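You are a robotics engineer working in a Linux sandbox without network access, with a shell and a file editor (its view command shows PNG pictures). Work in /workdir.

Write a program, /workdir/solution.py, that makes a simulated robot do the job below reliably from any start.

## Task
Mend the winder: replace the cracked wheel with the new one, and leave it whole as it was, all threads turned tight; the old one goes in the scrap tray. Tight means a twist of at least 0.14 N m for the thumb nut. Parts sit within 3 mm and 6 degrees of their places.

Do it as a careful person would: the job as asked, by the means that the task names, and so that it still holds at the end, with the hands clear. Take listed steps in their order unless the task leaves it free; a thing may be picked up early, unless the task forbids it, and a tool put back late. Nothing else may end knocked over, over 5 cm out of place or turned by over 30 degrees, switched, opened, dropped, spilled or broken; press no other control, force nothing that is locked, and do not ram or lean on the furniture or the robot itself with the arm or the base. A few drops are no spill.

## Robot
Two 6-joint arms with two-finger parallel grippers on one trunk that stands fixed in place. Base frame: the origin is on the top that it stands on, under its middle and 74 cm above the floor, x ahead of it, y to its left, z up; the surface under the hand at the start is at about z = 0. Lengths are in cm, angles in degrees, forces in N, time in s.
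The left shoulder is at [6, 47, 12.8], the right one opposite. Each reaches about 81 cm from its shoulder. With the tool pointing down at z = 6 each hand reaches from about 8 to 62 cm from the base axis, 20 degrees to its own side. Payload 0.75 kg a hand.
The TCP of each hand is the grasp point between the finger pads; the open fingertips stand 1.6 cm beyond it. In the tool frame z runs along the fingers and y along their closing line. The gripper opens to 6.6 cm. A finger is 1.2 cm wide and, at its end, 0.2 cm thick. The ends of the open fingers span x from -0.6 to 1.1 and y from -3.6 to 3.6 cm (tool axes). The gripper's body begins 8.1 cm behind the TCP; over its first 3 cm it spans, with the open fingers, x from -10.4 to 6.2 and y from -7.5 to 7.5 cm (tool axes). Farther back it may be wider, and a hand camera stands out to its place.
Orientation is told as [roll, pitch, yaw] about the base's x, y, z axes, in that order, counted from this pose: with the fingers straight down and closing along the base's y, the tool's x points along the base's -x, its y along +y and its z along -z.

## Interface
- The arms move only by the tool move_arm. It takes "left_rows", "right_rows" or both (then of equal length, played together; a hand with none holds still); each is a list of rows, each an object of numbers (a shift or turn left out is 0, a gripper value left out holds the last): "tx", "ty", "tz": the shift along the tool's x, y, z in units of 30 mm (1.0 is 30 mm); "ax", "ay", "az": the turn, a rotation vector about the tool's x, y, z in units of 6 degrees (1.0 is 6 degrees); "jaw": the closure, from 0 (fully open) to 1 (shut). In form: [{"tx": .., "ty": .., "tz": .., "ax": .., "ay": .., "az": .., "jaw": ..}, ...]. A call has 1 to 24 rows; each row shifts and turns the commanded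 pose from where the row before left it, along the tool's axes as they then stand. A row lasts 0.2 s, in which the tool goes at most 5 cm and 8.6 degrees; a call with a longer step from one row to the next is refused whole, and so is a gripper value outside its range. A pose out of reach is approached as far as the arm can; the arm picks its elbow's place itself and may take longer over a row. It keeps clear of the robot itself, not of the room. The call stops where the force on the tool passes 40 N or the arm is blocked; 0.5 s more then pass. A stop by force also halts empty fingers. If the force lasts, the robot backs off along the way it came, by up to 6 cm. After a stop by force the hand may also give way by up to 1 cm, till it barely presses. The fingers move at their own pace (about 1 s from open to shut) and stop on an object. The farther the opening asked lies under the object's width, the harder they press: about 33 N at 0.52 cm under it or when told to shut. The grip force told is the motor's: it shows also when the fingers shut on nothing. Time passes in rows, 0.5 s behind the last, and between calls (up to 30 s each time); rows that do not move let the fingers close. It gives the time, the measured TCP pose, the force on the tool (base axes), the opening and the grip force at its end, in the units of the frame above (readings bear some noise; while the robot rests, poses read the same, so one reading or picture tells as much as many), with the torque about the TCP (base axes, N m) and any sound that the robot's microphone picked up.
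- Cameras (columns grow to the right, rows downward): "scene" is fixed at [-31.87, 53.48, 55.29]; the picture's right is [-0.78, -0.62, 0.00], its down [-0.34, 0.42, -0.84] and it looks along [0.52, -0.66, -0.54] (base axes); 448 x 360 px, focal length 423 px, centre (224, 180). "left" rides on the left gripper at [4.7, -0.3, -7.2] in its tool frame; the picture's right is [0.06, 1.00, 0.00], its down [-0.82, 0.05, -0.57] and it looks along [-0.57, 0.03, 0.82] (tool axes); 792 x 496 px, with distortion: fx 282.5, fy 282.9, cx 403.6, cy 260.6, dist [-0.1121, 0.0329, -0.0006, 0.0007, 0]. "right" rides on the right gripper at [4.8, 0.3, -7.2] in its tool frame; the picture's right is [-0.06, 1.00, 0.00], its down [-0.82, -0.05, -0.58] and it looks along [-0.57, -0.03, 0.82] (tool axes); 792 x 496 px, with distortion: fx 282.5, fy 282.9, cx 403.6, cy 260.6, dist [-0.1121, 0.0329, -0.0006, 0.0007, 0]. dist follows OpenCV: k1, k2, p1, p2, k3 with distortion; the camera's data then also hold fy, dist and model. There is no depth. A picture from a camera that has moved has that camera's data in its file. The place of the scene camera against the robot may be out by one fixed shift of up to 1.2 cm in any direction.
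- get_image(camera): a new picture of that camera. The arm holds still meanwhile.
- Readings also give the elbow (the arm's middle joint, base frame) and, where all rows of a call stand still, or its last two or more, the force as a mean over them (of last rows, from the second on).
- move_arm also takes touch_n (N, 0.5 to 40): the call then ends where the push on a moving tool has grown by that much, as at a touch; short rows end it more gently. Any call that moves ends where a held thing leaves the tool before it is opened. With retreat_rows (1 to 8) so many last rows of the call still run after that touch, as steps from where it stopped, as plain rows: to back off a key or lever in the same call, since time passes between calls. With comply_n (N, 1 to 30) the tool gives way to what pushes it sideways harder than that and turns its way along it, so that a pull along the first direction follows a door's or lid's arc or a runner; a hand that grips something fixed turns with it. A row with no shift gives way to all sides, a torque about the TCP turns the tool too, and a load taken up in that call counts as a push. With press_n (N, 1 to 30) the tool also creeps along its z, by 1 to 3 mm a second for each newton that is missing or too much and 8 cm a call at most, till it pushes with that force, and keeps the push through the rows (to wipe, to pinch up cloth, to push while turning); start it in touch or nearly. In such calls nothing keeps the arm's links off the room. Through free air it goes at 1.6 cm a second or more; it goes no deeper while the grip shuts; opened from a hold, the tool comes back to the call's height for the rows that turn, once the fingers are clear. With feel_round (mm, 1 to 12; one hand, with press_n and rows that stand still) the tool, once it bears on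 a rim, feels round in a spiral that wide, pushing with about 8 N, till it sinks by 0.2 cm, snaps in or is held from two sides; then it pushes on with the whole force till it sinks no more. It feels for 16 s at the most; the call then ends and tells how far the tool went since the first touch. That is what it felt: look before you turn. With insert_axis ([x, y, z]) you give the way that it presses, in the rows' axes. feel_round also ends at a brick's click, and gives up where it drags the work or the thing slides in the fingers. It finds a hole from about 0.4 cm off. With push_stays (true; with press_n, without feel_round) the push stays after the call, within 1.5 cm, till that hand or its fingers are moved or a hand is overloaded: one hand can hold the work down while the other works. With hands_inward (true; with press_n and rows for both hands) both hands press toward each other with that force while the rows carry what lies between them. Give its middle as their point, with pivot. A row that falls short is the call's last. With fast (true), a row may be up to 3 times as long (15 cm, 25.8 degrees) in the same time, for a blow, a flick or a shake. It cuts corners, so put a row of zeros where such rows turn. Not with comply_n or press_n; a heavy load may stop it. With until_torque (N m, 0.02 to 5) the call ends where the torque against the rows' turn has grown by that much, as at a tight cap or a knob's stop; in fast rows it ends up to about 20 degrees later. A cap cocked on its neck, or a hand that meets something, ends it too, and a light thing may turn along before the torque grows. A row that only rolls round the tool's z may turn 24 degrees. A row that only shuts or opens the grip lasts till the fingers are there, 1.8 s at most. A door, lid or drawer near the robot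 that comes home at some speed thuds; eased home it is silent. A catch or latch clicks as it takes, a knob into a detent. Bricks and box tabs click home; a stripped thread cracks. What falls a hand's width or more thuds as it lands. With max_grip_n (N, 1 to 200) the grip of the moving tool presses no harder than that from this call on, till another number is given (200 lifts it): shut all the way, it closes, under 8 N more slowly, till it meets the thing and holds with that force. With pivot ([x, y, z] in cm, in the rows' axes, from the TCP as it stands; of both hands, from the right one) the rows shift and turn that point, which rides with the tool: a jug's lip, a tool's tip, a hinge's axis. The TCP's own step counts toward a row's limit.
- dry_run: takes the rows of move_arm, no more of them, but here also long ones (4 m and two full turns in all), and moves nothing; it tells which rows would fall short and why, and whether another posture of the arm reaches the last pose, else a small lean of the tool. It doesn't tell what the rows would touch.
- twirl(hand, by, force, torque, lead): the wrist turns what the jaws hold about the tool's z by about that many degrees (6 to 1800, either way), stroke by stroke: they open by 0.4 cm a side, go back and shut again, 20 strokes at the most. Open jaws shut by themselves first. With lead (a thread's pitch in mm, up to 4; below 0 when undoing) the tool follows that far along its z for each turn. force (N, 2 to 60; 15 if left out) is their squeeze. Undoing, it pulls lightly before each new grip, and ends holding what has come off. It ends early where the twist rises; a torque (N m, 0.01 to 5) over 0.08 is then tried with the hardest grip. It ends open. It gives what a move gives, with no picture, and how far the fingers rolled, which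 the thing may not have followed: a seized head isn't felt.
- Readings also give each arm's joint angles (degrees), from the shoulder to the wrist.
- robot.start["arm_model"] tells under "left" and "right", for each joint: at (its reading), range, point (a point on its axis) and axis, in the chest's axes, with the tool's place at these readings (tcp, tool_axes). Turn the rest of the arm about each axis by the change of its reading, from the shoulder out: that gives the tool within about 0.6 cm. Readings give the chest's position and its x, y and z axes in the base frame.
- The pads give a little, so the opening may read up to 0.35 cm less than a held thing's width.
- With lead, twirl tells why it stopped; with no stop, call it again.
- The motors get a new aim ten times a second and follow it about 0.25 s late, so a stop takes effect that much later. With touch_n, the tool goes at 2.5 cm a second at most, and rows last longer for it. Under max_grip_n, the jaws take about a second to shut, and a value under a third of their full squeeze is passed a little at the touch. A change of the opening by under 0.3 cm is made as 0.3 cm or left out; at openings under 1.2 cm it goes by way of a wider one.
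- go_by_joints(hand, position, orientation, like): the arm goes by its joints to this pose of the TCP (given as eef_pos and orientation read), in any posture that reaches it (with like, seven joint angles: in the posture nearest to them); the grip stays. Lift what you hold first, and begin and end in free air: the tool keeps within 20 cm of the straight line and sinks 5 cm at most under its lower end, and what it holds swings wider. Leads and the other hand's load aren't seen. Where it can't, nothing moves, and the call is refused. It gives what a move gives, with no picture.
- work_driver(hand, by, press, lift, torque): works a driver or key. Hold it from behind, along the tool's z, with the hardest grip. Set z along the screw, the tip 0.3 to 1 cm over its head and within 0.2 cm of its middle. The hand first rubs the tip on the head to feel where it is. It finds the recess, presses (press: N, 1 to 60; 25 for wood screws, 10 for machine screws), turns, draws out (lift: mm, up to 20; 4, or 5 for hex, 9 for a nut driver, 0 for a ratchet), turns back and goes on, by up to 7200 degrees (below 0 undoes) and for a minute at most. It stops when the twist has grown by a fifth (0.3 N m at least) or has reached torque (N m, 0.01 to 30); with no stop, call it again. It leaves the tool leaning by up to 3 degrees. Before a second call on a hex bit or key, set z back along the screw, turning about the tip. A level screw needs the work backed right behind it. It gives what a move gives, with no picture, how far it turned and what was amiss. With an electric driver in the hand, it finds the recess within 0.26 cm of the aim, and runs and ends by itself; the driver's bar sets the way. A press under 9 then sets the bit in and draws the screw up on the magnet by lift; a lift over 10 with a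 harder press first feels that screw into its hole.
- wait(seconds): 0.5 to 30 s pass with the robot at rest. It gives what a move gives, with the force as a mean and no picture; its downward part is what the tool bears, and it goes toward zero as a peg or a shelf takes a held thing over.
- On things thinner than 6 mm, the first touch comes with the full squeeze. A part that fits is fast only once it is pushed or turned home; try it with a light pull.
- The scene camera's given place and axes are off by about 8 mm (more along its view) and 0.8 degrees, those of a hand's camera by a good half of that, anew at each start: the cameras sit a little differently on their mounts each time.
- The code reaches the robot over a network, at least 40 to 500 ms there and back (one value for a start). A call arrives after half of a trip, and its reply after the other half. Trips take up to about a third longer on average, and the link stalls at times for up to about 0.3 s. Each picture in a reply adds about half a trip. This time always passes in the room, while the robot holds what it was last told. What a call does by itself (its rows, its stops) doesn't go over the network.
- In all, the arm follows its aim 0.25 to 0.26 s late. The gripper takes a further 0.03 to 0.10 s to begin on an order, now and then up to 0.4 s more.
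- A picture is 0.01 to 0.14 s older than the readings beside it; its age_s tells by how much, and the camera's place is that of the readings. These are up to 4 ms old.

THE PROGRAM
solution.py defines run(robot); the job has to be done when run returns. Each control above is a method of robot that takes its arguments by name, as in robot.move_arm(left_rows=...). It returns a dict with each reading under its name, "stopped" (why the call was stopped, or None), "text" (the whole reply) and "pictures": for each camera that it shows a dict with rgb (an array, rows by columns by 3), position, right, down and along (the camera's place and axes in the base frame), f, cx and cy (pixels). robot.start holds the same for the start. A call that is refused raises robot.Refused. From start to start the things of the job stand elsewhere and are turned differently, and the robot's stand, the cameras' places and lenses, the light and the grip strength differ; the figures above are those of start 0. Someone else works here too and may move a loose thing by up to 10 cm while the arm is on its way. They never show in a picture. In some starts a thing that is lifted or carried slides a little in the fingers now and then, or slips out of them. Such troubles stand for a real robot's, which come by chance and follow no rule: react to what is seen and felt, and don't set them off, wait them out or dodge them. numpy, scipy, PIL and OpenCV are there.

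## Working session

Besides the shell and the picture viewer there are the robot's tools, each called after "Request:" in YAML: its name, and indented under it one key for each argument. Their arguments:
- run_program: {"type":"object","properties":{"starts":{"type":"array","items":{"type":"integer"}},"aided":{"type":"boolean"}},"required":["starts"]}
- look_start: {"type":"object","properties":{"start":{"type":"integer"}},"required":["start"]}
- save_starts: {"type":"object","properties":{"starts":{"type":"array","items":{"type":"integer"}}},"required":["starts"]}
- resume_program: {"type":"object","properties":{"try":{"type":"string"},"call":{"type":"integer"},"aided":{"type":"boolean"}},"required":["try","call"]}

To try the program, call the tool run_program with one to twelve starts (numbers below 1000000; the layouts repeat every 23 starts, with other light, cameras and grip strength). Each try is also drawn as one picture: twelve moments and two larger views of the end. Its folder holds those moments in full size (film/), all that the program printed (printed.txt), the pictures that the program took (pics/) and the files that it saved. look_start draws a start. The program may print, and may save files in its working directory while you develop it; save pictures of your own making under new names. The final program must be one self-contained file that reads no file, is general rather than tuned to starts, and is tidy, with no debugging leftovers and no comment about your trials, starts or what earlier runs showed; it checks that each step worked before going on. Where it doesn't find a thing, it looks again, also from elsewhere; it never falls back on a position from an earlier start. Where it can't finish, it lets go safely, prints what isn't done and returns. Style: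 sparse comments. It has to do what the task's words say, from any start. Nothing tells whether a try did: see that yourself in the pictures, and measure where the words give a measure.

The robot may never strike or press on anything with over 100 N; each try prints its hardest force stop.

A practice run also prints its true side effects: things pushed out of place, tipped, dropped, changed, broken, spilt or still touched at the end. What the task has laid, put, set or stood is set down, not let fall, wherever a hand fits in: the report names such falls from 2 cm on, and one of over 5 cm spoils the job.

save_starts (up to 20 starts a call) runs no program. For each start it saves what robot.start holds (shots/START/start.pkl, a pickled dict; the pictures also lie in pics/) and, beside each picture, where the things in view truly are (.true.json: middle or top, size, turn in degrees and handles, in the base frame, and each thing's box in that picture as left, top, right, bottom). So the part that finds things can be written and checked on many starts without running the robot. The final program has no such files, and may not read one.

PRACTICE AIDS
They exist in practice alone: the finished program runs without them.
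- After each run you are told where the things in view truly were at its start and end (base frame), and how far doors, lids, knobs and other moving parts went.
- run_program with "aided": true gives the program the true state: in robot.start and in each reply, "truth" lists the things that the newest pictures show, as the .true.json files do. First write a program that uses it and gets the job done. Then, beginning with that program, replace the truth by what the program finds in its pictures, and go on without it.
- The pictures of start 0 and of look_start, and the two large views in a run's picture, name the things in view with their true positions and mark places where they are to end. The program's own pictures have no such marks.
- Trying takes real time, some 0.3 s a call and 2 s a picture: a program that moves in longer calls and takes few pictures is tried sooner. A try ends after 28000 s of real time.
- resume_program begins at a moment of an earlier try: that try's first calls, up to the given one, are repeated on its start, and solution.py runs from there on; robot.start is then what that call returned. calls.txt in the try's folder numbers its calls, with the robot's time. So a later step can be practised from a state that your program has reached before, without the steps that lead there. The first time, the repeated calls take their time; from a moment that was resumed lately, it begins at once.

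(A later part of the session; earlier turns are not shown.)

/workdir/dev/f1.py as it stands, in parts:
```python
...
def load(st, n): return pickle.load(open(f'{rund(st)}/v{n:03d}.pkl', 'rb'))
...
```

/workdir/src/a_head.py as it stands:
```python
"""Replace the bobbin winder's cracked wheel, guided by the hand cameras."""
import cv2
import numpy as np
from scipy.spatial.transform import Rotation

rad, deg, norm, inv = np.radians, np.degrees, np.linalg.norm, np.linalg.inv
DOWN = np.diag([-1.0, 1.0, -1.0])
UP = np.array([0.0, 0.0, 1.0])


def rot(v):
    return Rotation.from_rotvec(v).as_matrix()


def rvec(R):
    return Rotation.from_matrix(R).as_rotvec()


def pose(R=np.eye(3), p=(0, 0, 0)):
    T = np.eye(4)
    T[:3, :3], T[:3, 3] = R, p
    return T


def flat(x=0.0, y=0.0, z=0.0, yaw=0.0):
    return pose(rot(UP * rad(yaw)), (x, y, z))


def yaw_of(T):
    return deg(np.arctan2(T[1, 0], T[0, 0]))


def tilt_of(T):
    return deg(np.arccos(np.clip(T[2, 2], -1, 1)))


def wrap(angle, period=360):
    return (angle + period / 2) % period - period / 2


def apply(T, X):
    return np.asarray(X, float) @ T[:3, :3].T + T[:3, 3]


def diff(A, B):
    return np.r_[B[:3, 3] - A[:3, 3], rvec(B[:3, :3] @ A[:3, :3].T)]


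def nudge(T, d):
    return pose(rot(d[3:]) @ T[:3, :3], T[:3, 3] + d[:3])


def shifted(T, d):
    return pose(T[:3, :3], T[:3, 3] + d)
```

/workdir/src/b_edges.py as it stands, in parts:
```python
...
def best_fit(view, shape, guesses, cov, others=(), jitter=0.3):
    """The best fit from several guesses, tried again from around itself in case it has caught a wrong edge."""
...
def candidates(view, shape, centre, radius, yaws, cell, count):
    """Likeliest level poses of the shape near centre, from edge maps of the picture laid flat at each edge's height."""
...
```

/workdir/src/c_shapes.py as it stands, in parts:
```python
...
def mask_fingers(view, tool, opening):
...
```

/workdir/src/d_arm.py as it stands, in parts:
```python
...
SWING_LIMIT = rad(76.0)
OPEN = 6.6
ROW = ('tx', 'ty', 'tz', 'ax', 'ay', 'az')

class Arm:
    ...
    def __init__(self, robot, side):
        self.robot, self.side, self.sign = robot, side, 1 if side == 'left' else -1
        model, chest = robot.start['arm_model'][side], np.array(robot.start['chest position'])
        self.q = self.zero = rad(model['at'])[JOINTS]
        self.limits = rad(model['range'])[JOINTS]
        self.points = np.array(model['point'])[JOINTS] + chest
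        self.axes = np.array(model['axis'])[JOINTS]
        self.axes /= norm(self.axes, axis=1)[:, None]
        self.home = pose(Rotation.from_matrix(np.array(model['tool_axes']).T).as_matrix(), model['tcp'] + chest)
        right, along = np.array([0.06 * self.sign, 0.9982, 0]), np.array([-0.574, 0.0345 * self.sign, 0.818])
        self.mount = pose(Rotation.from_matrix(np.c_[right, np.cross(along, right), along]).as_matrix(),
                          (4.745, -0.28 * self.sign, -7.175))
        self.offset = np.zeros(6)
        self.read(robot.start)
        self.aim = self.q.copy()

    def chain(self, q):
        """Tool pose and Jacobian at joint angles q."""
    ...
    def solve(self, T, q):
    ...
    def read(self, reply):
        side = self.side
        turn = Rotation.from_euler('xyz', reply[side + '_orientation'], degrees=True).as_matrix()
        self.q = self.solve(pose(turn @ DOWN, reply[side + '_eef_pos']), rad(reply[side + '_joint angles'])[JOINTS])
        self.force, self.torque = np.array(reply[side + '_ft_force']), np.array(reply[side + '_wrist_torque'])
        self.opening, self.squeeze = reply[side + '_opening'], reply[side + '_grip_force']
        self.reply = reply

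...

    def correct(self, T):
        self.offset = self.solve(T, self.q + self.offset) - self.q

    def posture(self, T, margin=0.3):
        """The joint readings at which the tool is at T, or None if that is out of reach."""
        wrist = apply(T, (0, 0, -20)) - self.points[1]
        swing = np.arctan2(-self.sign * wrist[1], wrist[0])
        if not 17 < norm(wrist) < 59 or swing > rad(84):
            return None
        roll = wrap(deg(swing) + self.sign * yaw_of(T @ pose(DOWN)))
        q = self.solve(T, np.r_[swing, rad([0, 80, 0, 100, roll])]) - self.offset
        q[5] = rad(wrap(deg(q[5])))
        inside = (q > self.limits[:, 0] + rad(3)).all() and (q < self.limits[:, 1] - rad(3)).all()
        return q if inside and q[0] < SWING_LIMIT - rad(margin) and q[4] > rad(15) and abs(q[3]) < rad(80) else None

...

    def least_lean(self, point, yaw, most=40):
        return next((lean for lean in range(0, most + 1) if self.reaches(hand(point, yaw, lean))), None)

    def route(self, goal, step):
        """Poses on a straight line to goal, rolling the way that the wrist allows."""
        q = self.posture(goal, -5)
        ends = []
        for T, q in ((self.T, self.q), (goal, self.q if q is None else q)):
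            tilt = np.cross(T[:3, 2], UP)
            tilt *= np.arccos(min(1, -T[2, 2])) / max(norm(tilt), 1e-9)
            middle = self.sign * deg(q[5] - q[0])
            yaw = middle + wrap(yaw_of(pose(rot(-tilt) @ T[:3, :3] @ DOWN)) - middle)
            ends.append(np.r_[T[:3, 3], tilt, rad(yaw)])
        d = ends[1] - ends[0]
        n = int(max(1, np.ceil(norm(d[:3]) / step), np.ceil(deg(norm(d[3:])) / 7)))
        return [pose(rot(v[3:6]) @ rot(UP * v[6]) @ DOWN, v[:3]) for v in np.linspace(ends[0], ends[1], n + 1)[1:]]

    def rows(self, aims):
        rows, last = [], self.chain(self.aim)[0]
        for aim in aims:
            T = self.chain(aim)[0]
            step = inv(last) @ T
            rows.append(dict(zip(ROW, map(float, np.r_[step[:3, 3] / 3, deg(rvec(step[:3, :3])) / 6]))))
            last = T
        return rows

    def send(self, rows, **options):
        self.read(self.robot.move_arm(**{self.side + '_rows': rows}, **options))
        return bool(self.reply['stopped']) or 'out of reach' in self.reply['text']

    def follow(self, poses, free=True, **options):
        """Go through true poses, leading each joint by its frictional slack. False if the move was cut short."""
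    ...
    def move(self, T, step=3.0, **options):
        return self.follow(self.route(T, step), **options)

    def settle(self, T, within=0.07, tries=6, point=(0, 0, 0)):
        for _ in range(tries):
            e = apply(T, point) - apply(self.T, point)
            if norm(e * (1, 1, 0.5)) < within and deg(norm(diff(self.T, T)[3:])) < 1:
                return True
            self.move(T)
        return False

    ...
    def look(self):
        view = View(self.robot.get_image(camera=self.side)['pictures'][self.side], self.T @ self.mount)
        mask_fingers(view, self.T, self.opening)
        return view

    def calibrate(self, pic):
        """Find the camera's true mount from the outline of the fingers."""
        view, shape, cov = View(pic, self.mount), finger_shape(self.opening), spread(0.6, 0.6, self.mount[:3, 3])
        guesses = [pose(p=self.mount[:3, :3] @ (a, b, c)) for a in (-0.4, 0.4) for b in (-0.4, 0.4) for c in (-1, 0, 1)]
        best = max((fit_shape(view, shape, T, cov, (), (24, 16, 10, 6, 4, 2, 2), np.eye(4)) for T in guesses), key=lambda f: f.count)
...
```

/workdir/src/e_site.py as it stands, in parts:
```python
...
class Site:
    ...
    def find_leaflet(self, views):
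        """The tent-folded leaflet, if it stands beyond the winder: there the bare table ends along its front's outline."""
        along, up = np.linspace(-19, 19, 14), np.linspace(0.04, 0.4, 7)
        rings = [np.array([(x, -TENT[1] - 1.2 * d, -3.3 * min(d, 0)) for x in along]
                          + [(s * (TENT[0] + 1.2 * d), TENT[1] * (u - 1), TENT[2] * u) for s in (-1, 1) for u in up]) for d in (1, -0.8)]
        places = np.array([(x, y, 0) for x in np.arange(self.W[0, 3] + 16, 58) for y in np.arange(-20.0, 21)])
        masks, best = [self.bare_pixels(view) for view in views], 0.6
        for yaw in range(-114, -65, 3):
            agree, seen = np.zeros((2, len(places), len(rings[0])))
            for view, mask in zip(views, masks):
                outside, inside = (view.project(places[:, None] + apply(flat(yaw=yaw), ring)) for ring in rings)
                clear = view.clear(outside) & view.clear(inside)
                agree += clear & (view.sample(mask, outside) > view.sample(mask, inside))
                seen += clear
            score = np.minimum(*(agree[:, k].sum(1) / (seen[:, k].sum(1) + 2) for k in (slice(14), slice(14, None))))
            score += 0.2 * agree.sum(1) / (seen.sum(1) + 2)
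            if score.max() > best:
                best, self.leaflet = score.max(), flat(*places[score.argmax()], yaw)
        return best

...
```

View /workdir/pics/m.png

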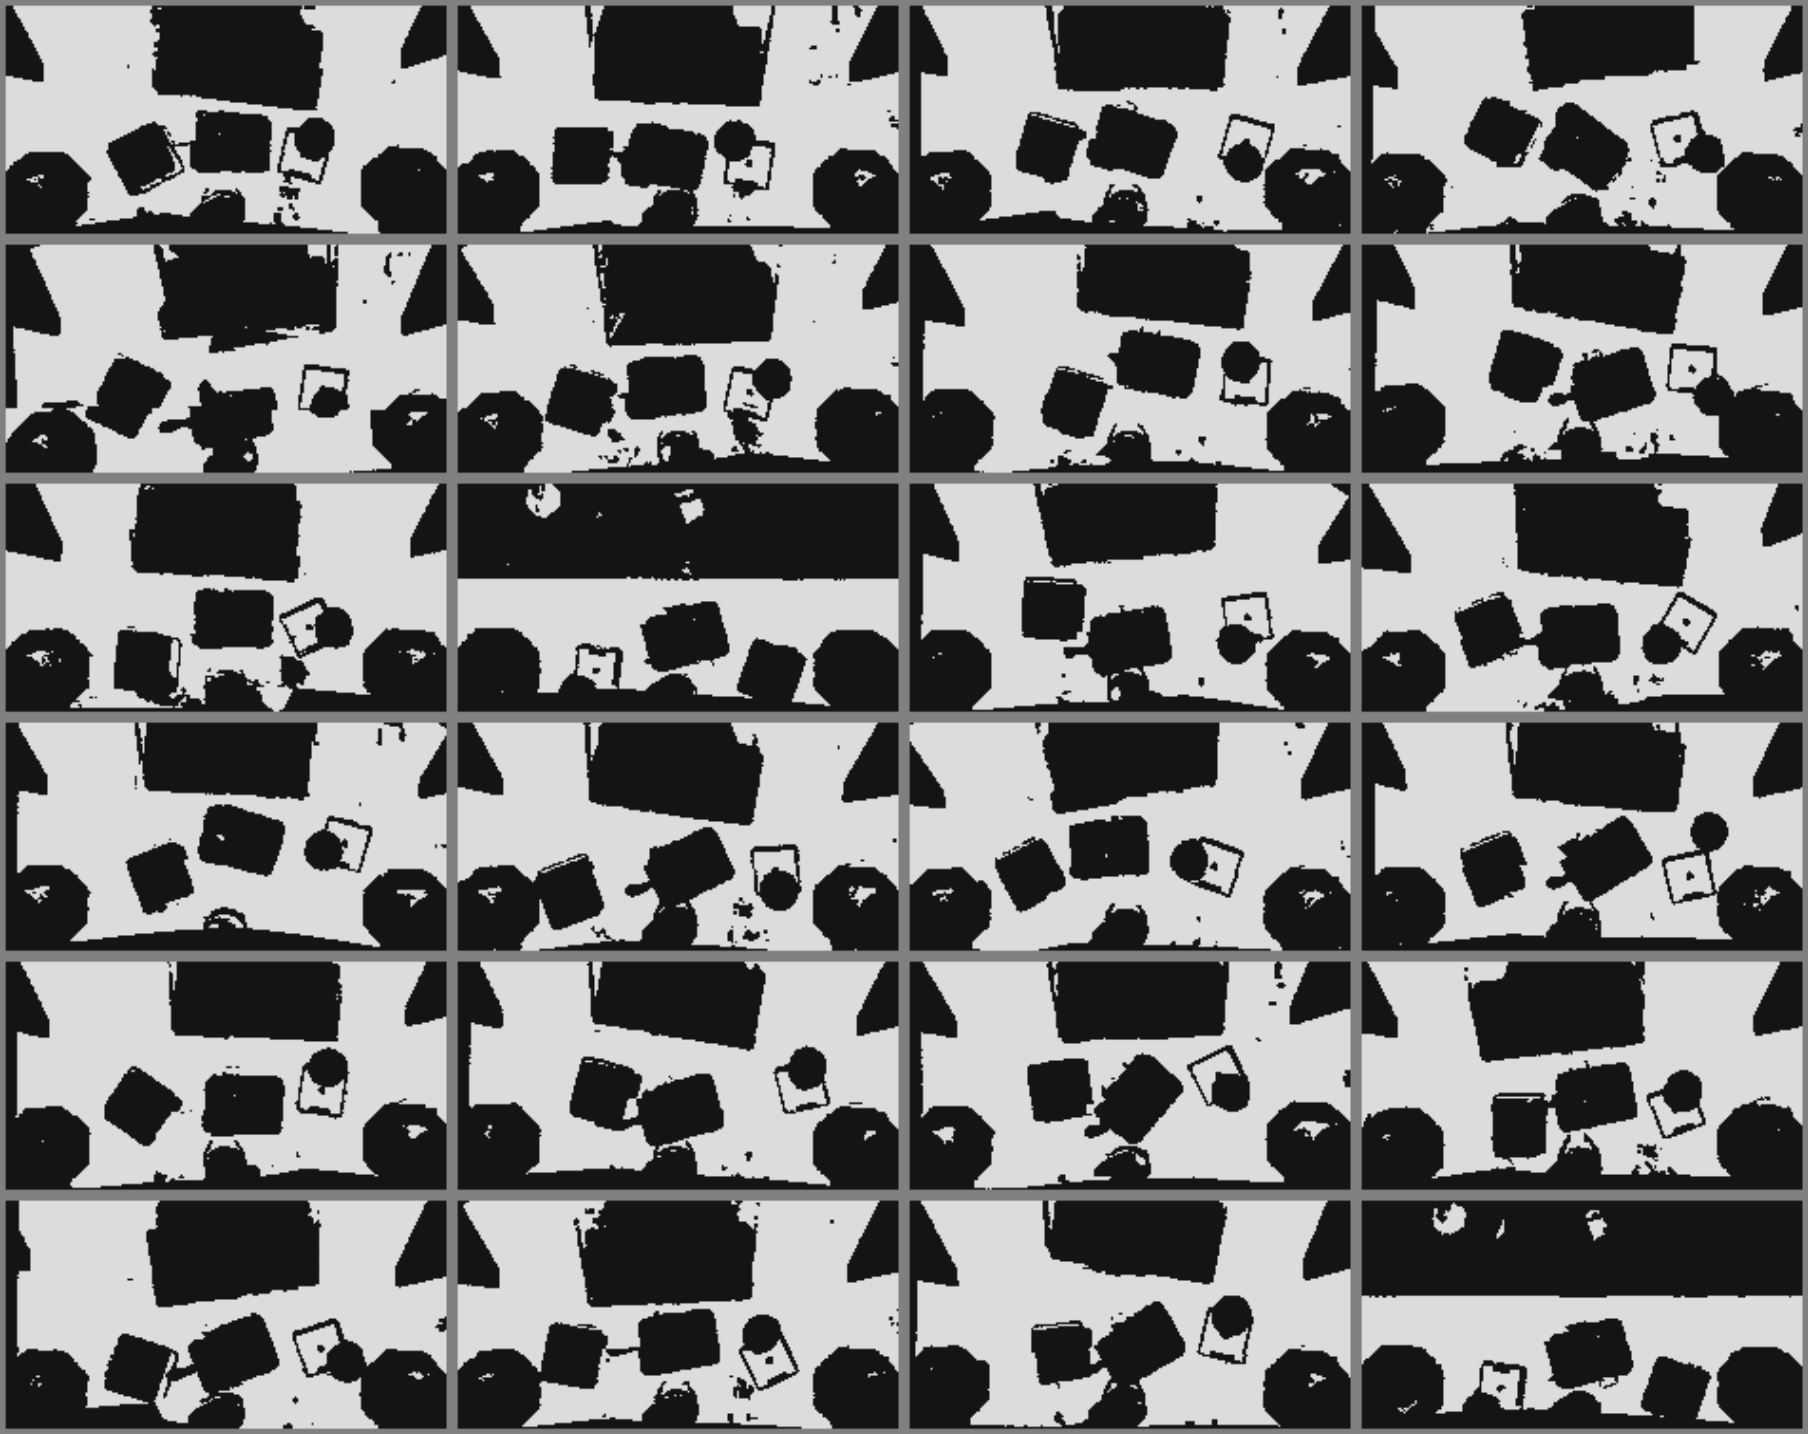

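```bash
cd /workdir
python - <<'E'
s = open('src/d_arm.py').read()
old = s[s.index("    def least_lean("):s.index("    def rows(")]
new = '''    def route(self, start, goal, step):
        """Poses on a straight line from start to goal, rolling the way that the wrist allows."""
        ends = []
        for T in (start, goal):
            tilt = np.cross(T[:3, 2], UP)
            tilt *= np.arccos(min(1, -T[2, 2])) / max(norm(tilt), 1e-9)
            middle = -self.sign * deg(self.swing(T))
            yaw = middle + wrap(yaw_of(pose(rot(-tilt) @ T[:3, :3] @ DOWN)) - middle)
            ends.append(np.r_[T[:3, 3], tilt, rad(yaw)])
        d = ends[1] - ends[0]
        n = int(max(1, np.ceil(norm(d[:3]) / step), np.ceil(deg(norm(d[3:])) / 7)))
        return [pose(rot(v[3:6]) @ rot(UP * v[6]) @ DOWN, v[:3]) for v in np.linspace(ends[0], ends[1], n + 1)[1:]]

'''
s = s.replace(old, new)
old = s[s.index("    def posture("):s.index("    def route(")]
new = '''    def swing(self, T):
        wrist = apply(T, WRIST) - self.points[1]
        return np.arctan2(-self.sign * wrist[1], wrist[0])

    def stretch(self, T):
        return norm(apply(T, WRIST) - self.points[1])

    def reaches(self, T, margin):
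        """Whether the tool can be at T, with the shoulder's swing a margin (degrees) short of its limit."""
        swing = self.swing(T)
        roll = wrap(deg(swing) + self.sign * yaw_of(T @ pose(DOWN)))
        if not 19 < self.stretch(T) < 59 or swing - self.offset[0] > SWING_LIMIT - rad(margin) or abs(roll) > 160:
            return False
        q = self.solve(T, np.r_[swing, rad([0, 80, 0, 100, roll])]) - self.offset
        inside = (q > self.limits[:, 0] + rad(3)).all() and (q < self.limits[:, 1] - rad(3)).all()
        return inside and q[4] > rad(15) and abs(q[3]) < rad(80)

'''
s = s.replace(old, new)
s = s.replace("OPEN = 6.6\n", "WRIST = (0, 0, -20)\nOPEN = 6.6\n")
s = s.replace("return self.follow(self.route(T, step), **options)", "return self.follow(self.route(self.T, T, step), **options)")
s = s.replace("""        self.offset = np.zeros(6)
        self.read""", """        self.offset = np.zeros(6)
        self.held, self.hold = None, None
        self.read""")
s = s.replace("""    def correct(self, T):
        self.offset = self.solve(T, self.q + self.offset) - self.q

""", "")
s = s.replace("""    def settle(self""", """    def lift(self, height, step=1.0, **options):
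        return self.move(raised(self.T, height), step, **options)

    def roll(self, angle, **options):
        \"\"\"Turn the wrist alone, counter-clockwise seen from above.\"\"\"
        n = int(np.ceil(abs(angle) / 23))
        stopped = self.send([dict(az=-angle / n / 6)] * n, **options)
        self.aim[5] = self.q[5] if stopped else self.aim[5] + self.sign * rad(angle)
        return not stopped

    def settle(self""")
s = s.replace("""        mask_fingers(view, self.T, self.opening)
        return view
""", """        mask_fingers(view, self.T, self.opening)
        view.arm, view.q = self, self.q
        return view

    def camera(self, q):
        return self.chain(q + self.offset)[0] @ self.mount
""")
open('src/d_arm.py', 'w').write(s)
s = open('src/a_head.py').read()
s += '''

def raised(T, height):
    return shifted(T, UP * height)
'''
open('src/a_head.py', 'w').write(s)
s = open('src/e_site.py').read()
s = s.replace("for d in (1, -0.8)]", "for d in (1.5, -0.7)]")
open('src/e_site.py', 'w').write(s)
E
python - <<'E'
import pickle; d=pickle.load(open('/workdir/shots/0/start.pkl','rb')); print(d['arm_model']['left']['range'], d['arm_model']['left']['axis'], d['arm_model']['right']['axis'])
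E
grep -h "M \[" runs/016_start0/log.txt | awk 'NR>12 && NR<60' | cut -c1-150 | head -50
```

```text
[[-175.0, 175.0], [-104.0, 70.0], [0.0, 0.0], [2.0, 178.0], [-175.0, 175.0], [-105.0, 126.0], [-175.0, 175.0]] [[0.0, 0.0, -1.0], [0.7897, 0.6136, 0.0], [0.0, 0.0, 0.0], [0.7897, 0.6136, 0.0], [-0.5901, 0.7595, -0.2737], [0.7897, 0.6135, -0.0001], [0.0147, -0.0187, 0.9997]] [[0.0, 0.0, 1.0], [-0.7671, 0.6415, 0.0], [0.0, 0.0, 0.0], [-0.7671, 0.6415, 0.0], [0.6339, 0.758, 0.1538], [-0.7672, 0.6414, 0.001], [-0.0141, -0.0152, -0.9998]]
   [21] l [18.43  0.5   8.15] [-0.  -0.1 -4.3] F [ 2.3 -1.9  0.7] M [ 0.05 -0.04 -0.39] op 2.72 33.1 
   [24] l [18.43  0.5   8.15] [ 0.  -0.1 -3. ] F [ 1.2 -2.9  0.9] M [ 0.13  0.01 -0.39] op 2.72 32.8 
   [25] l [18.43  0.5   8.15] [-0.  -0.1 -1.3] F [ 2.  -2.6  0.7] M [ 0.05 -0.04 -0.36] op 2.72 32.7 
   [26] l [18.43  0.51  8.15] [-0.  -0.1  1. ] F [-1.2  6.9 -0.5] M [-0.1  -0.15 -0.34] op 2.72 32.9 
   [28] l [18.43  0.5   8.15] [ 0.1 -0.2  3.1] F [ 1.   0.2 -0.1] M [-0.15  0.06 -0.31] op 2.72 32.9 
   [30] l [18.43  0.51  8.15] [ 0.1 -0.2  7.1] F [ 2.7 -3.2  0. ] M [-0.22 -0.06 -0.3 ] op 2.72 33.1 
   [31] l [18.43  0.51  8.16] [-0.  -0.2 11. ] F [ 2.5 -4.6 -0.1] M [-0.06 -0.07 -0.26] op 2.72 33.7 
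   [33] l [18.43  0.52  8.16] [ 0.  -0.2 18.3] F [-0.7  3.1 -0.3] M [-0.12 -0.19 -0.18] op 2.72 33.1 
   [34] l [18.42  0.52  8.16] [ 0.1 -0.2 25.4] F [-0.2  4.9 -0.6] M [-0.09 -0.15 -0.16] op 2.72 33.3 
   [36] l [18.42  0.53  8.17] [ 0.1 -0.2 33.4] F [ 1.  -2.8 -0.6] M [-0.05 -0.12 -0.12] op 2.72 33.2 
   [38] l [18.43  0.52  8.16] [-0.  -0.2 25.4] F [ 1.  -7.3 -0.1] M [ 0.17 -0.09  0.12] op 2.72 32.7 
   [39] l [18.43  0.52  8.16] [ 0.  -0.1 18.8] F [ 0.6 -3.4 -0.6] M [ 0.06 -0.16  0.17] op 2.72 33.0 
   [40] l [18.43  0.51  8.15] [-0.   0.  14.1] F [ 0.3 -1.   0.3] M [0.04 0.01 0.26] op 2.72 32.8 
   [43] l [18.43  0.51  8.15] [ 0.  -0.  10.1] F [-2.6  8.4  0.4] M [-0.28 -0.06  0.27] op 2.72 32.5 
   [44] l [18.43  0.5   8.15] [ 0. -0.  6.] F [ 0.2 -2.6 -0.6] M [-0.07  0.09  0.32] op 2.72 32.9 
   [45] l [18.44  0.5   8.16] [ 0.1 -0.1  3.2] F [ 0.2 -3.  -0.7] M [0.03 0.13 0.37] op 2.72 32.5 
   [47] l [18.39  0.5   8.15] [0. 0. 0.] F [ 2.9 -9.2  0.1] M [ 0.18 -0.06  0.24] op 2.72 32.7 
   [49] l [18.42  0.5   8.15] [-0.1 -0.1 -3. ] F [ 0.  -3.   0.3] M [-0.1   0.01  0.3 ] op 2.72 32.8 
   [50] l [18.42  0.5   8.17] [-0.  -0.1 -6.1] F [-2.3  7.6  0.2] M [-0.17 -0.07  0.33] op 2.69 33.2 
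   [52] l [18.41  0.51  8.17] [ 0.1  0.  -8.9] F [-3.1  4.9  0.2] M [-0.12 -0.06  0.37] op 2.69 32.8 
   [54] l [18.4   0.55  8.18] [ 0.2  0.1 -9.5] F [-1.7  4.3 -1.8] M [-0.11  0.04  0.14] op 3.87 0.0 
   [56] l [18.47  0.47  7.99] [-0.2 -0.1 33.3] F [ 1.3 -4.3 -0.3] M [-0.1  -0.11 -0.11] op 3.87 0.0 
   [58] l [18.34  0.69  8.06] [ 0.5 -0.1 33.5] F [ 0.4  1.9 -4.3] M [-0.08 -0.1  -0.14] op 3.87 0.1 
   [59] l [18.49  0.53  8.17] [-0.  -0.3 33.5] F [ 0.1  3.5 -1.9] M [ 0.07  0.14 -0.09] op 3.87 0.0 
   [60] l [18.45  0.49  8.2 ] [-0.  -0.1 33.5] F [ 2.3 -4.7 -0.5] M [ 0.02 -0.05 -0.03] op 3.87 0.0 
   [62] l [18.4  0.5  8.2] [ 0.1  0.  33.5] F [ 1.1 -4.3  0.8] M [ 0.04 -0.05 -0.05] op 2.69 33.1 
   [64] l [18.4   0.5   8.19] [-0.  0. 33.] F [-0.8  0.2  0.3] M [-0.12 -0.04  0.38] op 2.69 33.1 
   [65] l [18.4   0.51  8.19] [ 0.   0.  32.4] F [-0.3  0.2  0. ] M [0.16 0.05 0.36] op 2.69 33.2 
   [66] l [18.4   0.51  8.19] [ 0.1  0.  31.3] F [-1.3  4.9  0.2] M [ 0.02 -0.04  0.36] op 2.69 32.8 
   [69] l [18.4   0.51  8.19] [ 0.1  0.  29. ] F [-0.3  1.4  0.9] M [0.04 0.   0.39] op 2.69 32.6 
   [70] l [18.4  0.5  8.2] [ 0.1 -0.1 27.1] F [ 2.  -8.1  2.3] M [0.29 0.18 0.39] op 2.69 33.3 
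   [71] l [18.4   0.49  8.2 ] [ 0.  -0.  24.6] F [ 1.7 -7.6  1. ] M [0.11 0.03 0.54] op 2.69 33.0 
   [73] l [18.48  0.53  8.19] [-0.  -0.  21.4] F [0.5 0.1 1. ] M [0.08 0.02 0.42] op 2.69 33.0 
   [74] l [18.49  0.53  8.2 ] [ 0.1 -0.1 18.1] F [-2.2  8.8 -0.8] M [-0.16  0.02  0.39] op 2.69 32.8 
   [76] l [18.51  0.52  8.21] [ 0.  -0.1 14.2] F [ 0.  -0.1  0. ] M [0.05 0.08 0.33] op 2.69 32.8 
   [78] l [18.43  0.5   8.21] [0.1 0.2 9.2] F [ 0.2 -0.7 -0.9] M [-0.12  0.01  0.37] op 2.69 33.0 
   [79] l [18.34  0.49  8.21] [0.  0.2 4.2] F [-0.3 -2.6  1.4] M [-0.07 -0.07  0.47] op 2.69 33.3 
   [80] l [18.2   0.48  8.22] [ 0.1  0.2 -0.7] F [-1.7 -0.2  0.6] M [-0.08  0.1   0.5 ] op 2.72 33.0 
   [83] l [18.21  0.47  8.22] [ 0.2  0.1 -1.7] F [-1.6  1.  -0.5] M [-0.03  0.06  0.1 ] op 3.9 0.1 
```

```bash
cd /workdir; wc -l src/*.py dev/hook.py; cat src/a_head.py src/b_edges.py
```

```text
   58 src/a_head.py
  279 src/b_edges.py
   96 src/c_shapes.py
  174 src/d_arm.py
   98 src/e_site.py
   24 dev/hook.py
  729 total
"""Replace the bobbin winder's cracked wheel, guided by the hand cameras."""
import cv2
import numpy as np
from scipy.spatial.transform import Rotation

rad, deg, norm, inv = np.radians, np.degrees, np.linalg.norm, np.linalg.inv
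DOWN = np.diag([-1.0, 1.0, -1.0])
UP = np.array([0.0, 0.0, 1.0])


def rot(v):
    return Rotation.from_rotvec(v).as_matrix()


def rvec(R):
    return Rotation.from_matrix(R).as_rotvec()


def pose(R=np.eye(3), p=(0, 0, 0)):
    T = np.eye(4)
    T[:3, :3], T[:3, 3] = R, p
    return T


def flat(x=0.0, y=0.0, z=0.0, yaw=0.0):
    return pose(rot(UP * rad(yaw)), (x, y, z))


def yaw_of(T):
    return deg(np.arctan2(T[1, 0], T[0, 0]))


def tilt_of(T):
    return deg(np.arccos(np.clip(T[2, 2], -1, 1)))


def wrap(angle, period=360):
    return (angle + period / 2) % period - period / 2


def apply(T, X):
    return np.asarray(X, float) @ T[:3, :3].T + T[:3, 3]


def diff(A, B):
    return np.r_[B[:3, 3] - A[:3, 3], rvec(B[:3, :3] @ A[:3, :3].T)]


def nudge(T, d):
    return pose(rot(d[3:]) @ T[:3, :3], T[:3, 3] + d[:3])


def shifted(T, d):
    return pose(T[:3, :3], T[:3, 3] + d)


def raised(T, height):
    return shifted(T, UP * height)


# ---------------------------------------------------------------- edge models

# Expected change of log colour on crossing an edge outward; ANY takes either sign.
ANY = (0.0, 0.0, 0.0)
GREEN = (0.9, -0.9, 0.0)
YELLOW = (-0.7, 0.0, 0.7)
RED = (-0.8, 0.8, 0.0)
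DARK = (0.33, 0.33, 0.33)
LIGHT = (-0.33, -0.33, -0.33)


def circle(r, x=0.0, y=0.0, n=40):
    a = (np.arange(n) + 0.5) * 2 * np.pi / n
    out = np.c_[np.cos(a), np.sin(a)]
    return out * r + (x, y), out


def segment(a, b, n):
    a, b = np.array(a, float), np.array(b, float)
    d = (b - a) / norm(b - a)
    return a + np.outer((np.arange(n) + 0.5) / n, b - a), np.tile([d[1], -d[0]], (n, 1))


def rectangle(x0, x1, y0, y1, r=0.0, counts=(20, 20)):
    parts = [segment((x0 + r, y0), (x1 - r, y0), counts[0]), segment((x1, y0 + r), (x1, y1 - r), counts[1]),
             segment((x1 - r, y1), (x0 + r, y1), counts[0]), segment((x0, y1 - r), (x0, y0 + r), counts[1])]
    if r:
        pts, out = circle(r, n=16)
        parts.append((pts + np.where(out > 0, (x1 - r, y1 - r), (x0 + r, y0 + r)), out))
    return np.vstack([p[0] for p in parts]), np.vstack([p[1] for p in parts])


def arc(outline, keep):
    return outline[0][keep(outline[1])], outline[1][keep(outline[1])]


class Shape:
    """Sampled edges of a rigid thing, and the simple solids with which it hides edges."""

    def __init__(self, *stack):
        self.P, self.out, self.along, self.colour = (np.zeros((0, 3)) for _ in range(4))
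        self.side = np.zeros(0)
        self.cylinders, self.boxes = [], []
        for shape, z in stack:
            self.add(shape.P + UP * z, shape.out, shape.along, shape.colour, shape.side)
            self.boxes += [np.add(box, UP * z) for box in shape.boxes]
            self.cylinders += [np.add(cylinder, (0, 0, 0, z, z)) for cylinder in shape.cylinders]

    def add(self, P, out, along, colour, side=0):
        self.P, self.side = np.vstack([self.P, P]), np.r_[self.side, np.broadcast_to(side, len(P))]
        self.out = np.vstack([self.out, np.broadcast_to(out, P.shape)])
        self.along = np.vstack([self.along, np.broadcast_to(along, P.shape)])
        self.colour = np.vstack([self.colour, np.broadcast_to(colour, P.shape)])

    def line(self, a, b, n, out, colour):
        self.add(np.linspace(a, b, n), out, np.subtract(b, a) / norm(np.subtract(b, a)), colour)

    def edge(self, outline, z, colour=ANY, side=0):
        """side 1 or -1 keeps the edge only where its outward wall faces the camera, or faces away."""
        pts, out = outline
        out = np.c_[out, np.zeros(len(out))]
        self.add(np.c_[pts, np.full(len(pts), z)], out, np.cross(UP, out), colour, side)

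    def silhouette(self, outline, z0, z1, colour=ANY):
        self.edge(outline, z0, colour, 1)
        self.edge(outline, z1, colour, -1)

    def hides(self, eye, X):
        """Which points X are hidden from eye; both in the shape's frame."""
        d = eye - X
        length = norm(d, axis=1)
        d = d / length[:, None]
        d = np.where(abs(d) < 1e-9, 1e-9, d)
        hidden = np.zeros(len(X), bool)
        for lo, hi in self.boxes:
            a, b = (lo - X) / d, (hi - X) / d
            enter, leave = np.minimum(a, b).max(1), np.maximum(a, b).min(1)
            hidden |= np.minimum(leave, length) > np.maximum(enter, 0.25)
        for x, y, r, z0, z1 in self.cylinders:
            q = X[:, :2] - (x, y)
            a, b = (d[:, :2] ** 2).sum(1), (q * d[:, :2]).sum(1)
            root = b * b - a * ((q * q).sum(1) - r * r)
            s = np.sqrt(np.maximum(root, 0))
            u, v = (z0 - X[:, 2]) / d[:, 2], (z1 - X[:, 2]) / d[:, 2]
            enter, leave = np.maximum((-b - s) / a, np.minimum(u, v)), np.minimum((-b + s) / a, np.maximum(u, v))
            hidden |= (root > 0) & (np.minimum(leave, length) > np.maximum(enter, 0.25))
        return hidden


class View:
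    """One picture, with the camera's pose C in the frame that its things are placed in."""

    def __init__(self, pic, C=None):
        self.rgb = np.ascontiguousarray(pic['rgb'])
        self.img = cv2.GaussianBlur(self.rgb.astype(np.float32), (0, 0), 0.7)
        self.height, self.width = self.rgb.shape[:2]
        self.f = np.array([pic['f'], pic.get('fy', pic['f'])], float)
        self.centre = np.array([pic['cx'], pic['cy']], float)
        self.dist = np.array(pic.get('dist', np.zeros(5)), float)
        given = pose(Rotation.from_matrix(np.c_[pic['right'], pic['down'], pic['along']]).as_matrix(), pic['position'])
        self.C = given if C is None else C
        self.mask = np.zeros((self.height, self.width), np.uint8)

    def project(self, X):
        Y = (X - self.C[:3, 3]) @ self.C[:3, :3]
        depth = np.maximum(Y[..., 2], 0.2)
        x, y = np.clip(Y[..., 0] / depth, -2.5, 2.5), np.clip(Y[..., 1] / depth, -2.5, 2.5)
        k1, k2, p1, p2, k3 = self.dist
        r = x * x + y * y
        s = 1 + r * (k1 + r * (k2 + r * k3))
        uv = np.stack([x * s + 2 * p1 * x * y + p2 * (r + 2 * x * x), y * s + p1 * (r + 2 * y * y) + 2 * p2 * x * y], -1)
        return uv * self.f + self.centre

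    def sample(self, image, uv, border=cv2.BORDER_REPLICATE):
        uv = uv.astype(np.float32)
        return cv2.remap(image, uv[..., 0], uv[..., 1], cv2.INTER_LINEAR, borderMode=border)

    def clear(self, uv, margin=3):
        ok = ((uv >= margin) & (uv < (self.width - 1 - margin, self.height - 1 - margin))).all(-1)
        ij = np.where(ok[..., None], uv, 0).round().astype(int)
        return ok & (self.mask[ij[..., 1], ij[..., 0]] == 0)

    def tints(self):
        """Chroma, which shadows hardly change, and the sharpness of the changes in brightness."""
        log = np.log(cv2.GaussianBlur(self.img, (0, 0), 1.5) + 5)
        slopes = [cv2.Sobel(log.mean(2), -1, *d, scale=1 / 8) for d in ((0, 1), (1, 0))]
        return log[..., :2] - log[..., 1:], np.hypot(*slopes)

    def visible(self, shape, T, others=()):
        eye = apply(inv(T), self.C[:3, 3])
        facing = ((eye - shape.P) * shape.out).sum(1)
        ok = (shape.side * facing >= 0) & ~shape.hides(eye, shape.P)
        X = apply(T, shape.P)
        for other, U in others:
            Ui = inv(U)
            ok &= ~other.hides(apply(Ui, self.C[:3, 3]), apply(Ui, X))
        return np.flatnonzero(ok & self.clear(self.project(X)))

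    def normals(self, shape, T, index):
        P = shape.P[index]
        uv = self.project(apply(T, P))
        t = self.project(apply(T, P + 0.02 * shape.along[index])) - uv
        o = self.project(apply(T, P + 0.02 * shape.out[index])) - uv
        n = np.c_[t[:, 1], -t[:, 0]] / (norm(t, axis=1)[:, None] + 1e-9)
        return uv, n * np.where((n * o).sum(1) < 0, -1, 1)[:, None]

    def profiles(self, uv, n, colour, reach):
        """Edge strength and colour slope along each normal, at whole pixels from -reach to reach."""
        steps = np.arange(-reach - 3, reach + 4)
        line = uv[:, None] + n[:, None] * steps[None, :, None]
        t = np.c_[-n[:, 1], n[:, 0]][:, None]
        prof = sum(self.sample(self.img, line + k * t) for k in (-1.5, 0, 1.5)) / 3
        slope = (prof[:, 4:-2] - prof[:, 2:-4]) / 2
        level = (prof[:, :-6] + prof[:, 1:-5] + prof[:, 5:-1] + prof[:, 6:]) / 4 + 10
        g = slope / level
        signed = (g * colour[:, None]).sum(2)
        strength = np.where(colour.any(1)[:, None], signed, norm(g, axis=2) * 0.58)
        return np.maximum(strength, 0), slope

    def find_edges(self, uv, n, colour, reach):
        """Offset of the likeliest edge along each normal, and a weight from 0 to 1."""
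        strength, slope = self.profiles(uv, n, colour, reach + 1)
        steps = np.arange(-reach, reach + 1)
        mid = strength[:, 1:-1]
        peak = (mid >= strength[:, :-2]) & (mid >= strength[:, 2:])
        score = peak * mid / (mid + 0.06) * np.exp(-(steps / (reach + 0.5)) ** 2)
        k, rows = score.argmax(1) + 1, np.arange(len(uv))
        a, b, c = ((slope[rows, k + j] * slope[rows, k]).sum(1) for j in (-1, 0, 1))
        fine = np.clip((c - a) / (2 * np.maximum(2 * b - a - c, 1e-6)), -0.8, 0.8)
        weight = np.clip((strength[rows, k] - 0.012) / 0.035, 0, 1) * (score.max(1) > 0)
        return k - reach - 1 + fine, weight


class Fit:
    """A fitted pose T; support is the share of visible edge samples that found their edge."""

    def __init__(self, T, support=0.0, count=0, cov=np.eye(6)):
        self.T, self.support, self.count, self.cov = T, support, count, cov
        self.merit = support * count


def swivel(lever):
    """Turns a small motion about a point at lever from a pose into the motion of that pose."""
    A = np.eye(6)
    A[:3, 3:] = np.cross(lever, np.eye(3)).T
    return A


def spread(shift, turn, lever=(0, 0, 0)):
    """Covariance of a pose that may be shifted (cm), and turned (degrees) about a point at lever from it."""
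    A = swivel(lever) * np.r_[np.broadcast_to(shift, 3), rad(np.broadcast_to(turn, 3))]
    return A @ A.T


def fit_shape(view, shape, T, cov, others=(), reaches=(8, 5, 3, 2, 2), anchor=None):
    """Fit the shape's pose to the picture's edges, from T on; cov is how far it may lie from anchor."""
    anchor, prior = T if anchor is None else anchor, inv(cov)
    for reach in reaches:
        index = view.visible(shape, T, others)
        if len(index) < 8:
            return Fit(T)
        uv, n = view.normals(shape, T, index)
        offset, weight = view.find_edges(uv, n, shape.colour[index], reach)
        P, goal = shape.P[index], uv + n * offset[:, None]

        def misses(U):
            return ((view.project(apply(U, P)) - goal) * n).sum(1)

        J = np.stack([(misses(nudge(T, e * 1e-4)) - misses(T)) / 1e-4 for e in np.eye(6)], 1)
        for scale in (0.6, 0.4, 0.3):
            r = misses(T)
            w = 0.5 * weight / (1 + (r / (scale * reach)) ** 2) ** 2 / max(1, reach / 3) ** 2
            H = J.T @ (J * w[:, None]) + prior
            T = nudge(T, -np.linalg.solve(H, J.T @ (w * r) + prior @ diff(anchor, T)))
    good = weight * (abs(misses(T)) < 1.1)
    return Fit(T, good.mean(), good.sum(), inv(H))


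def best_fit(view, shape, guesses, cov, others=(), jitter=0.3):
    """The best fit from several guesses, tried again from around itself in case it has caught a wrong edge."""
    fits = [(fit_shape(view, shape, T, cov, others, (12, 9, 6, 4, 3, 2)), T) for T in guesses]
    best, anchor = max(fits, key=lambda f: f[0].merit)
    for _ in range(2):
        around = [shifted(best.T, d * jitter) for d in np.r_[np.eye(3), -np.eye(3), np.zeros((1, 3))]]
        again = max((fit_shape(view, shape, T, cov, others, anchor=anchor) for T in around), key=lambda f: f.merit)
        best, gain = max(best, again, key=lambda f: f.merit), again.merit - best.merit
        if gain < 0.05 * best.merit:
            break
    return best


def candidates(view, shape, centre, radius, yaws, cell, count):
    """Likeliest level poses of the shape near centre, from edge maps of the picture laid flat at each edge's height."""
    middle = np.r_[(shape.P.min(0) + shape.P.max(0))[:2] / 2, 0]
    P = shape.P - middle
    half, pad = int(radius / cell), int(norm(P[:, :2], axis=1).max() / cell) + 2
    steps = np.arange(-half - pad, half + pad + 1) * cell
    grid = np.stack(np.meshgrid(centre[0] + steps, centre[1] + steps, [centre[2]], indexing='ij'), -1)[:, :, 0]
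    pixels = cell * view.f[0] / (view.C[2, 3] - centre[2])
    picture = np.log(cv2.GaussianBlur(view.img, (0, 0), 0.3 * pixels) + 10)
    slopes, maps = {}, {}

    def edge_map(level, direction, colour):
        if level not in slopes:
            uv = view.project(grid + UP * level * cell)
            laid = view.sample(picture, uv)
            seen = cv2.erode(view.clear(uv).astype(np.uint8), np.ones((3, 3), np.uint8))[..., None]
            slopes[level] = [cv2.Sobel(laid, -1, *d, scale=1 / 4) * seen for d in ((0, 1), (1, 0))]
        if (level, direction, colour) not in maps:
            c, s = np.float32([np.cos(direction * np.pi / 8), np.sin(direction * np.pi / 8)])
            gx, gy = slopes[level]
            across, along = c * gx + s * gy, c * gy - s * gx
            if any(colour):
                across, along = across @ np.float32(colour), along @ np.float32(colour)
            else:
                across, along = norm(across, axis=2) * 0.58, norm(along, axis=2) * 0.58
            strength = np.maximum(across - abs(along) - 0.02, 0)
            maps[level, direction, colour] = cv2.blur(cv2.dilate(strength / (strength + 0.1), np.ones((2, 2))), (2, 2), anchor=(0, 0))
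        return maps[level, direction, colour]

    size, found = 2 * half + 1, []
    for yaw in yaws:
        R = rot(UP * rad(yaw))
        cells, out = (P @ R.T / cell).round().astype(int), shape.out @ R.T
        directions = (np.arctan2(out[:, 1], out[:, 0]) * 8 / np.pi).round().astype(int) % 16
        score = np.zeros((size, size), np.float32)
        for (i, j, level), direction, colour in zip(cells + (pad, pad, 0), directions, shape.colour):
            score += edge_map(level, direction, tuple(colour))[i:i + size, j:j + size]
        for _ in range(count):
            i, j = np.unravel_index(score.argmax(), score.shape)
            found.append((score[i, j], pose(R, grid[i + pad, j + pad] - R @ middle)))
            score[max(i - 4, 0):i + 5, max(j - 4, 0):j + 5] = 0
    best = []
    for _, T in sorted(found, key=lambda f: -f[0]):
        if len(best) < count and all(norm(apply(T, P[::9]) - apply(U, P[::9]), axis=1).max() > 4 * cell for U in best):
            best.append(T)
    return best
```

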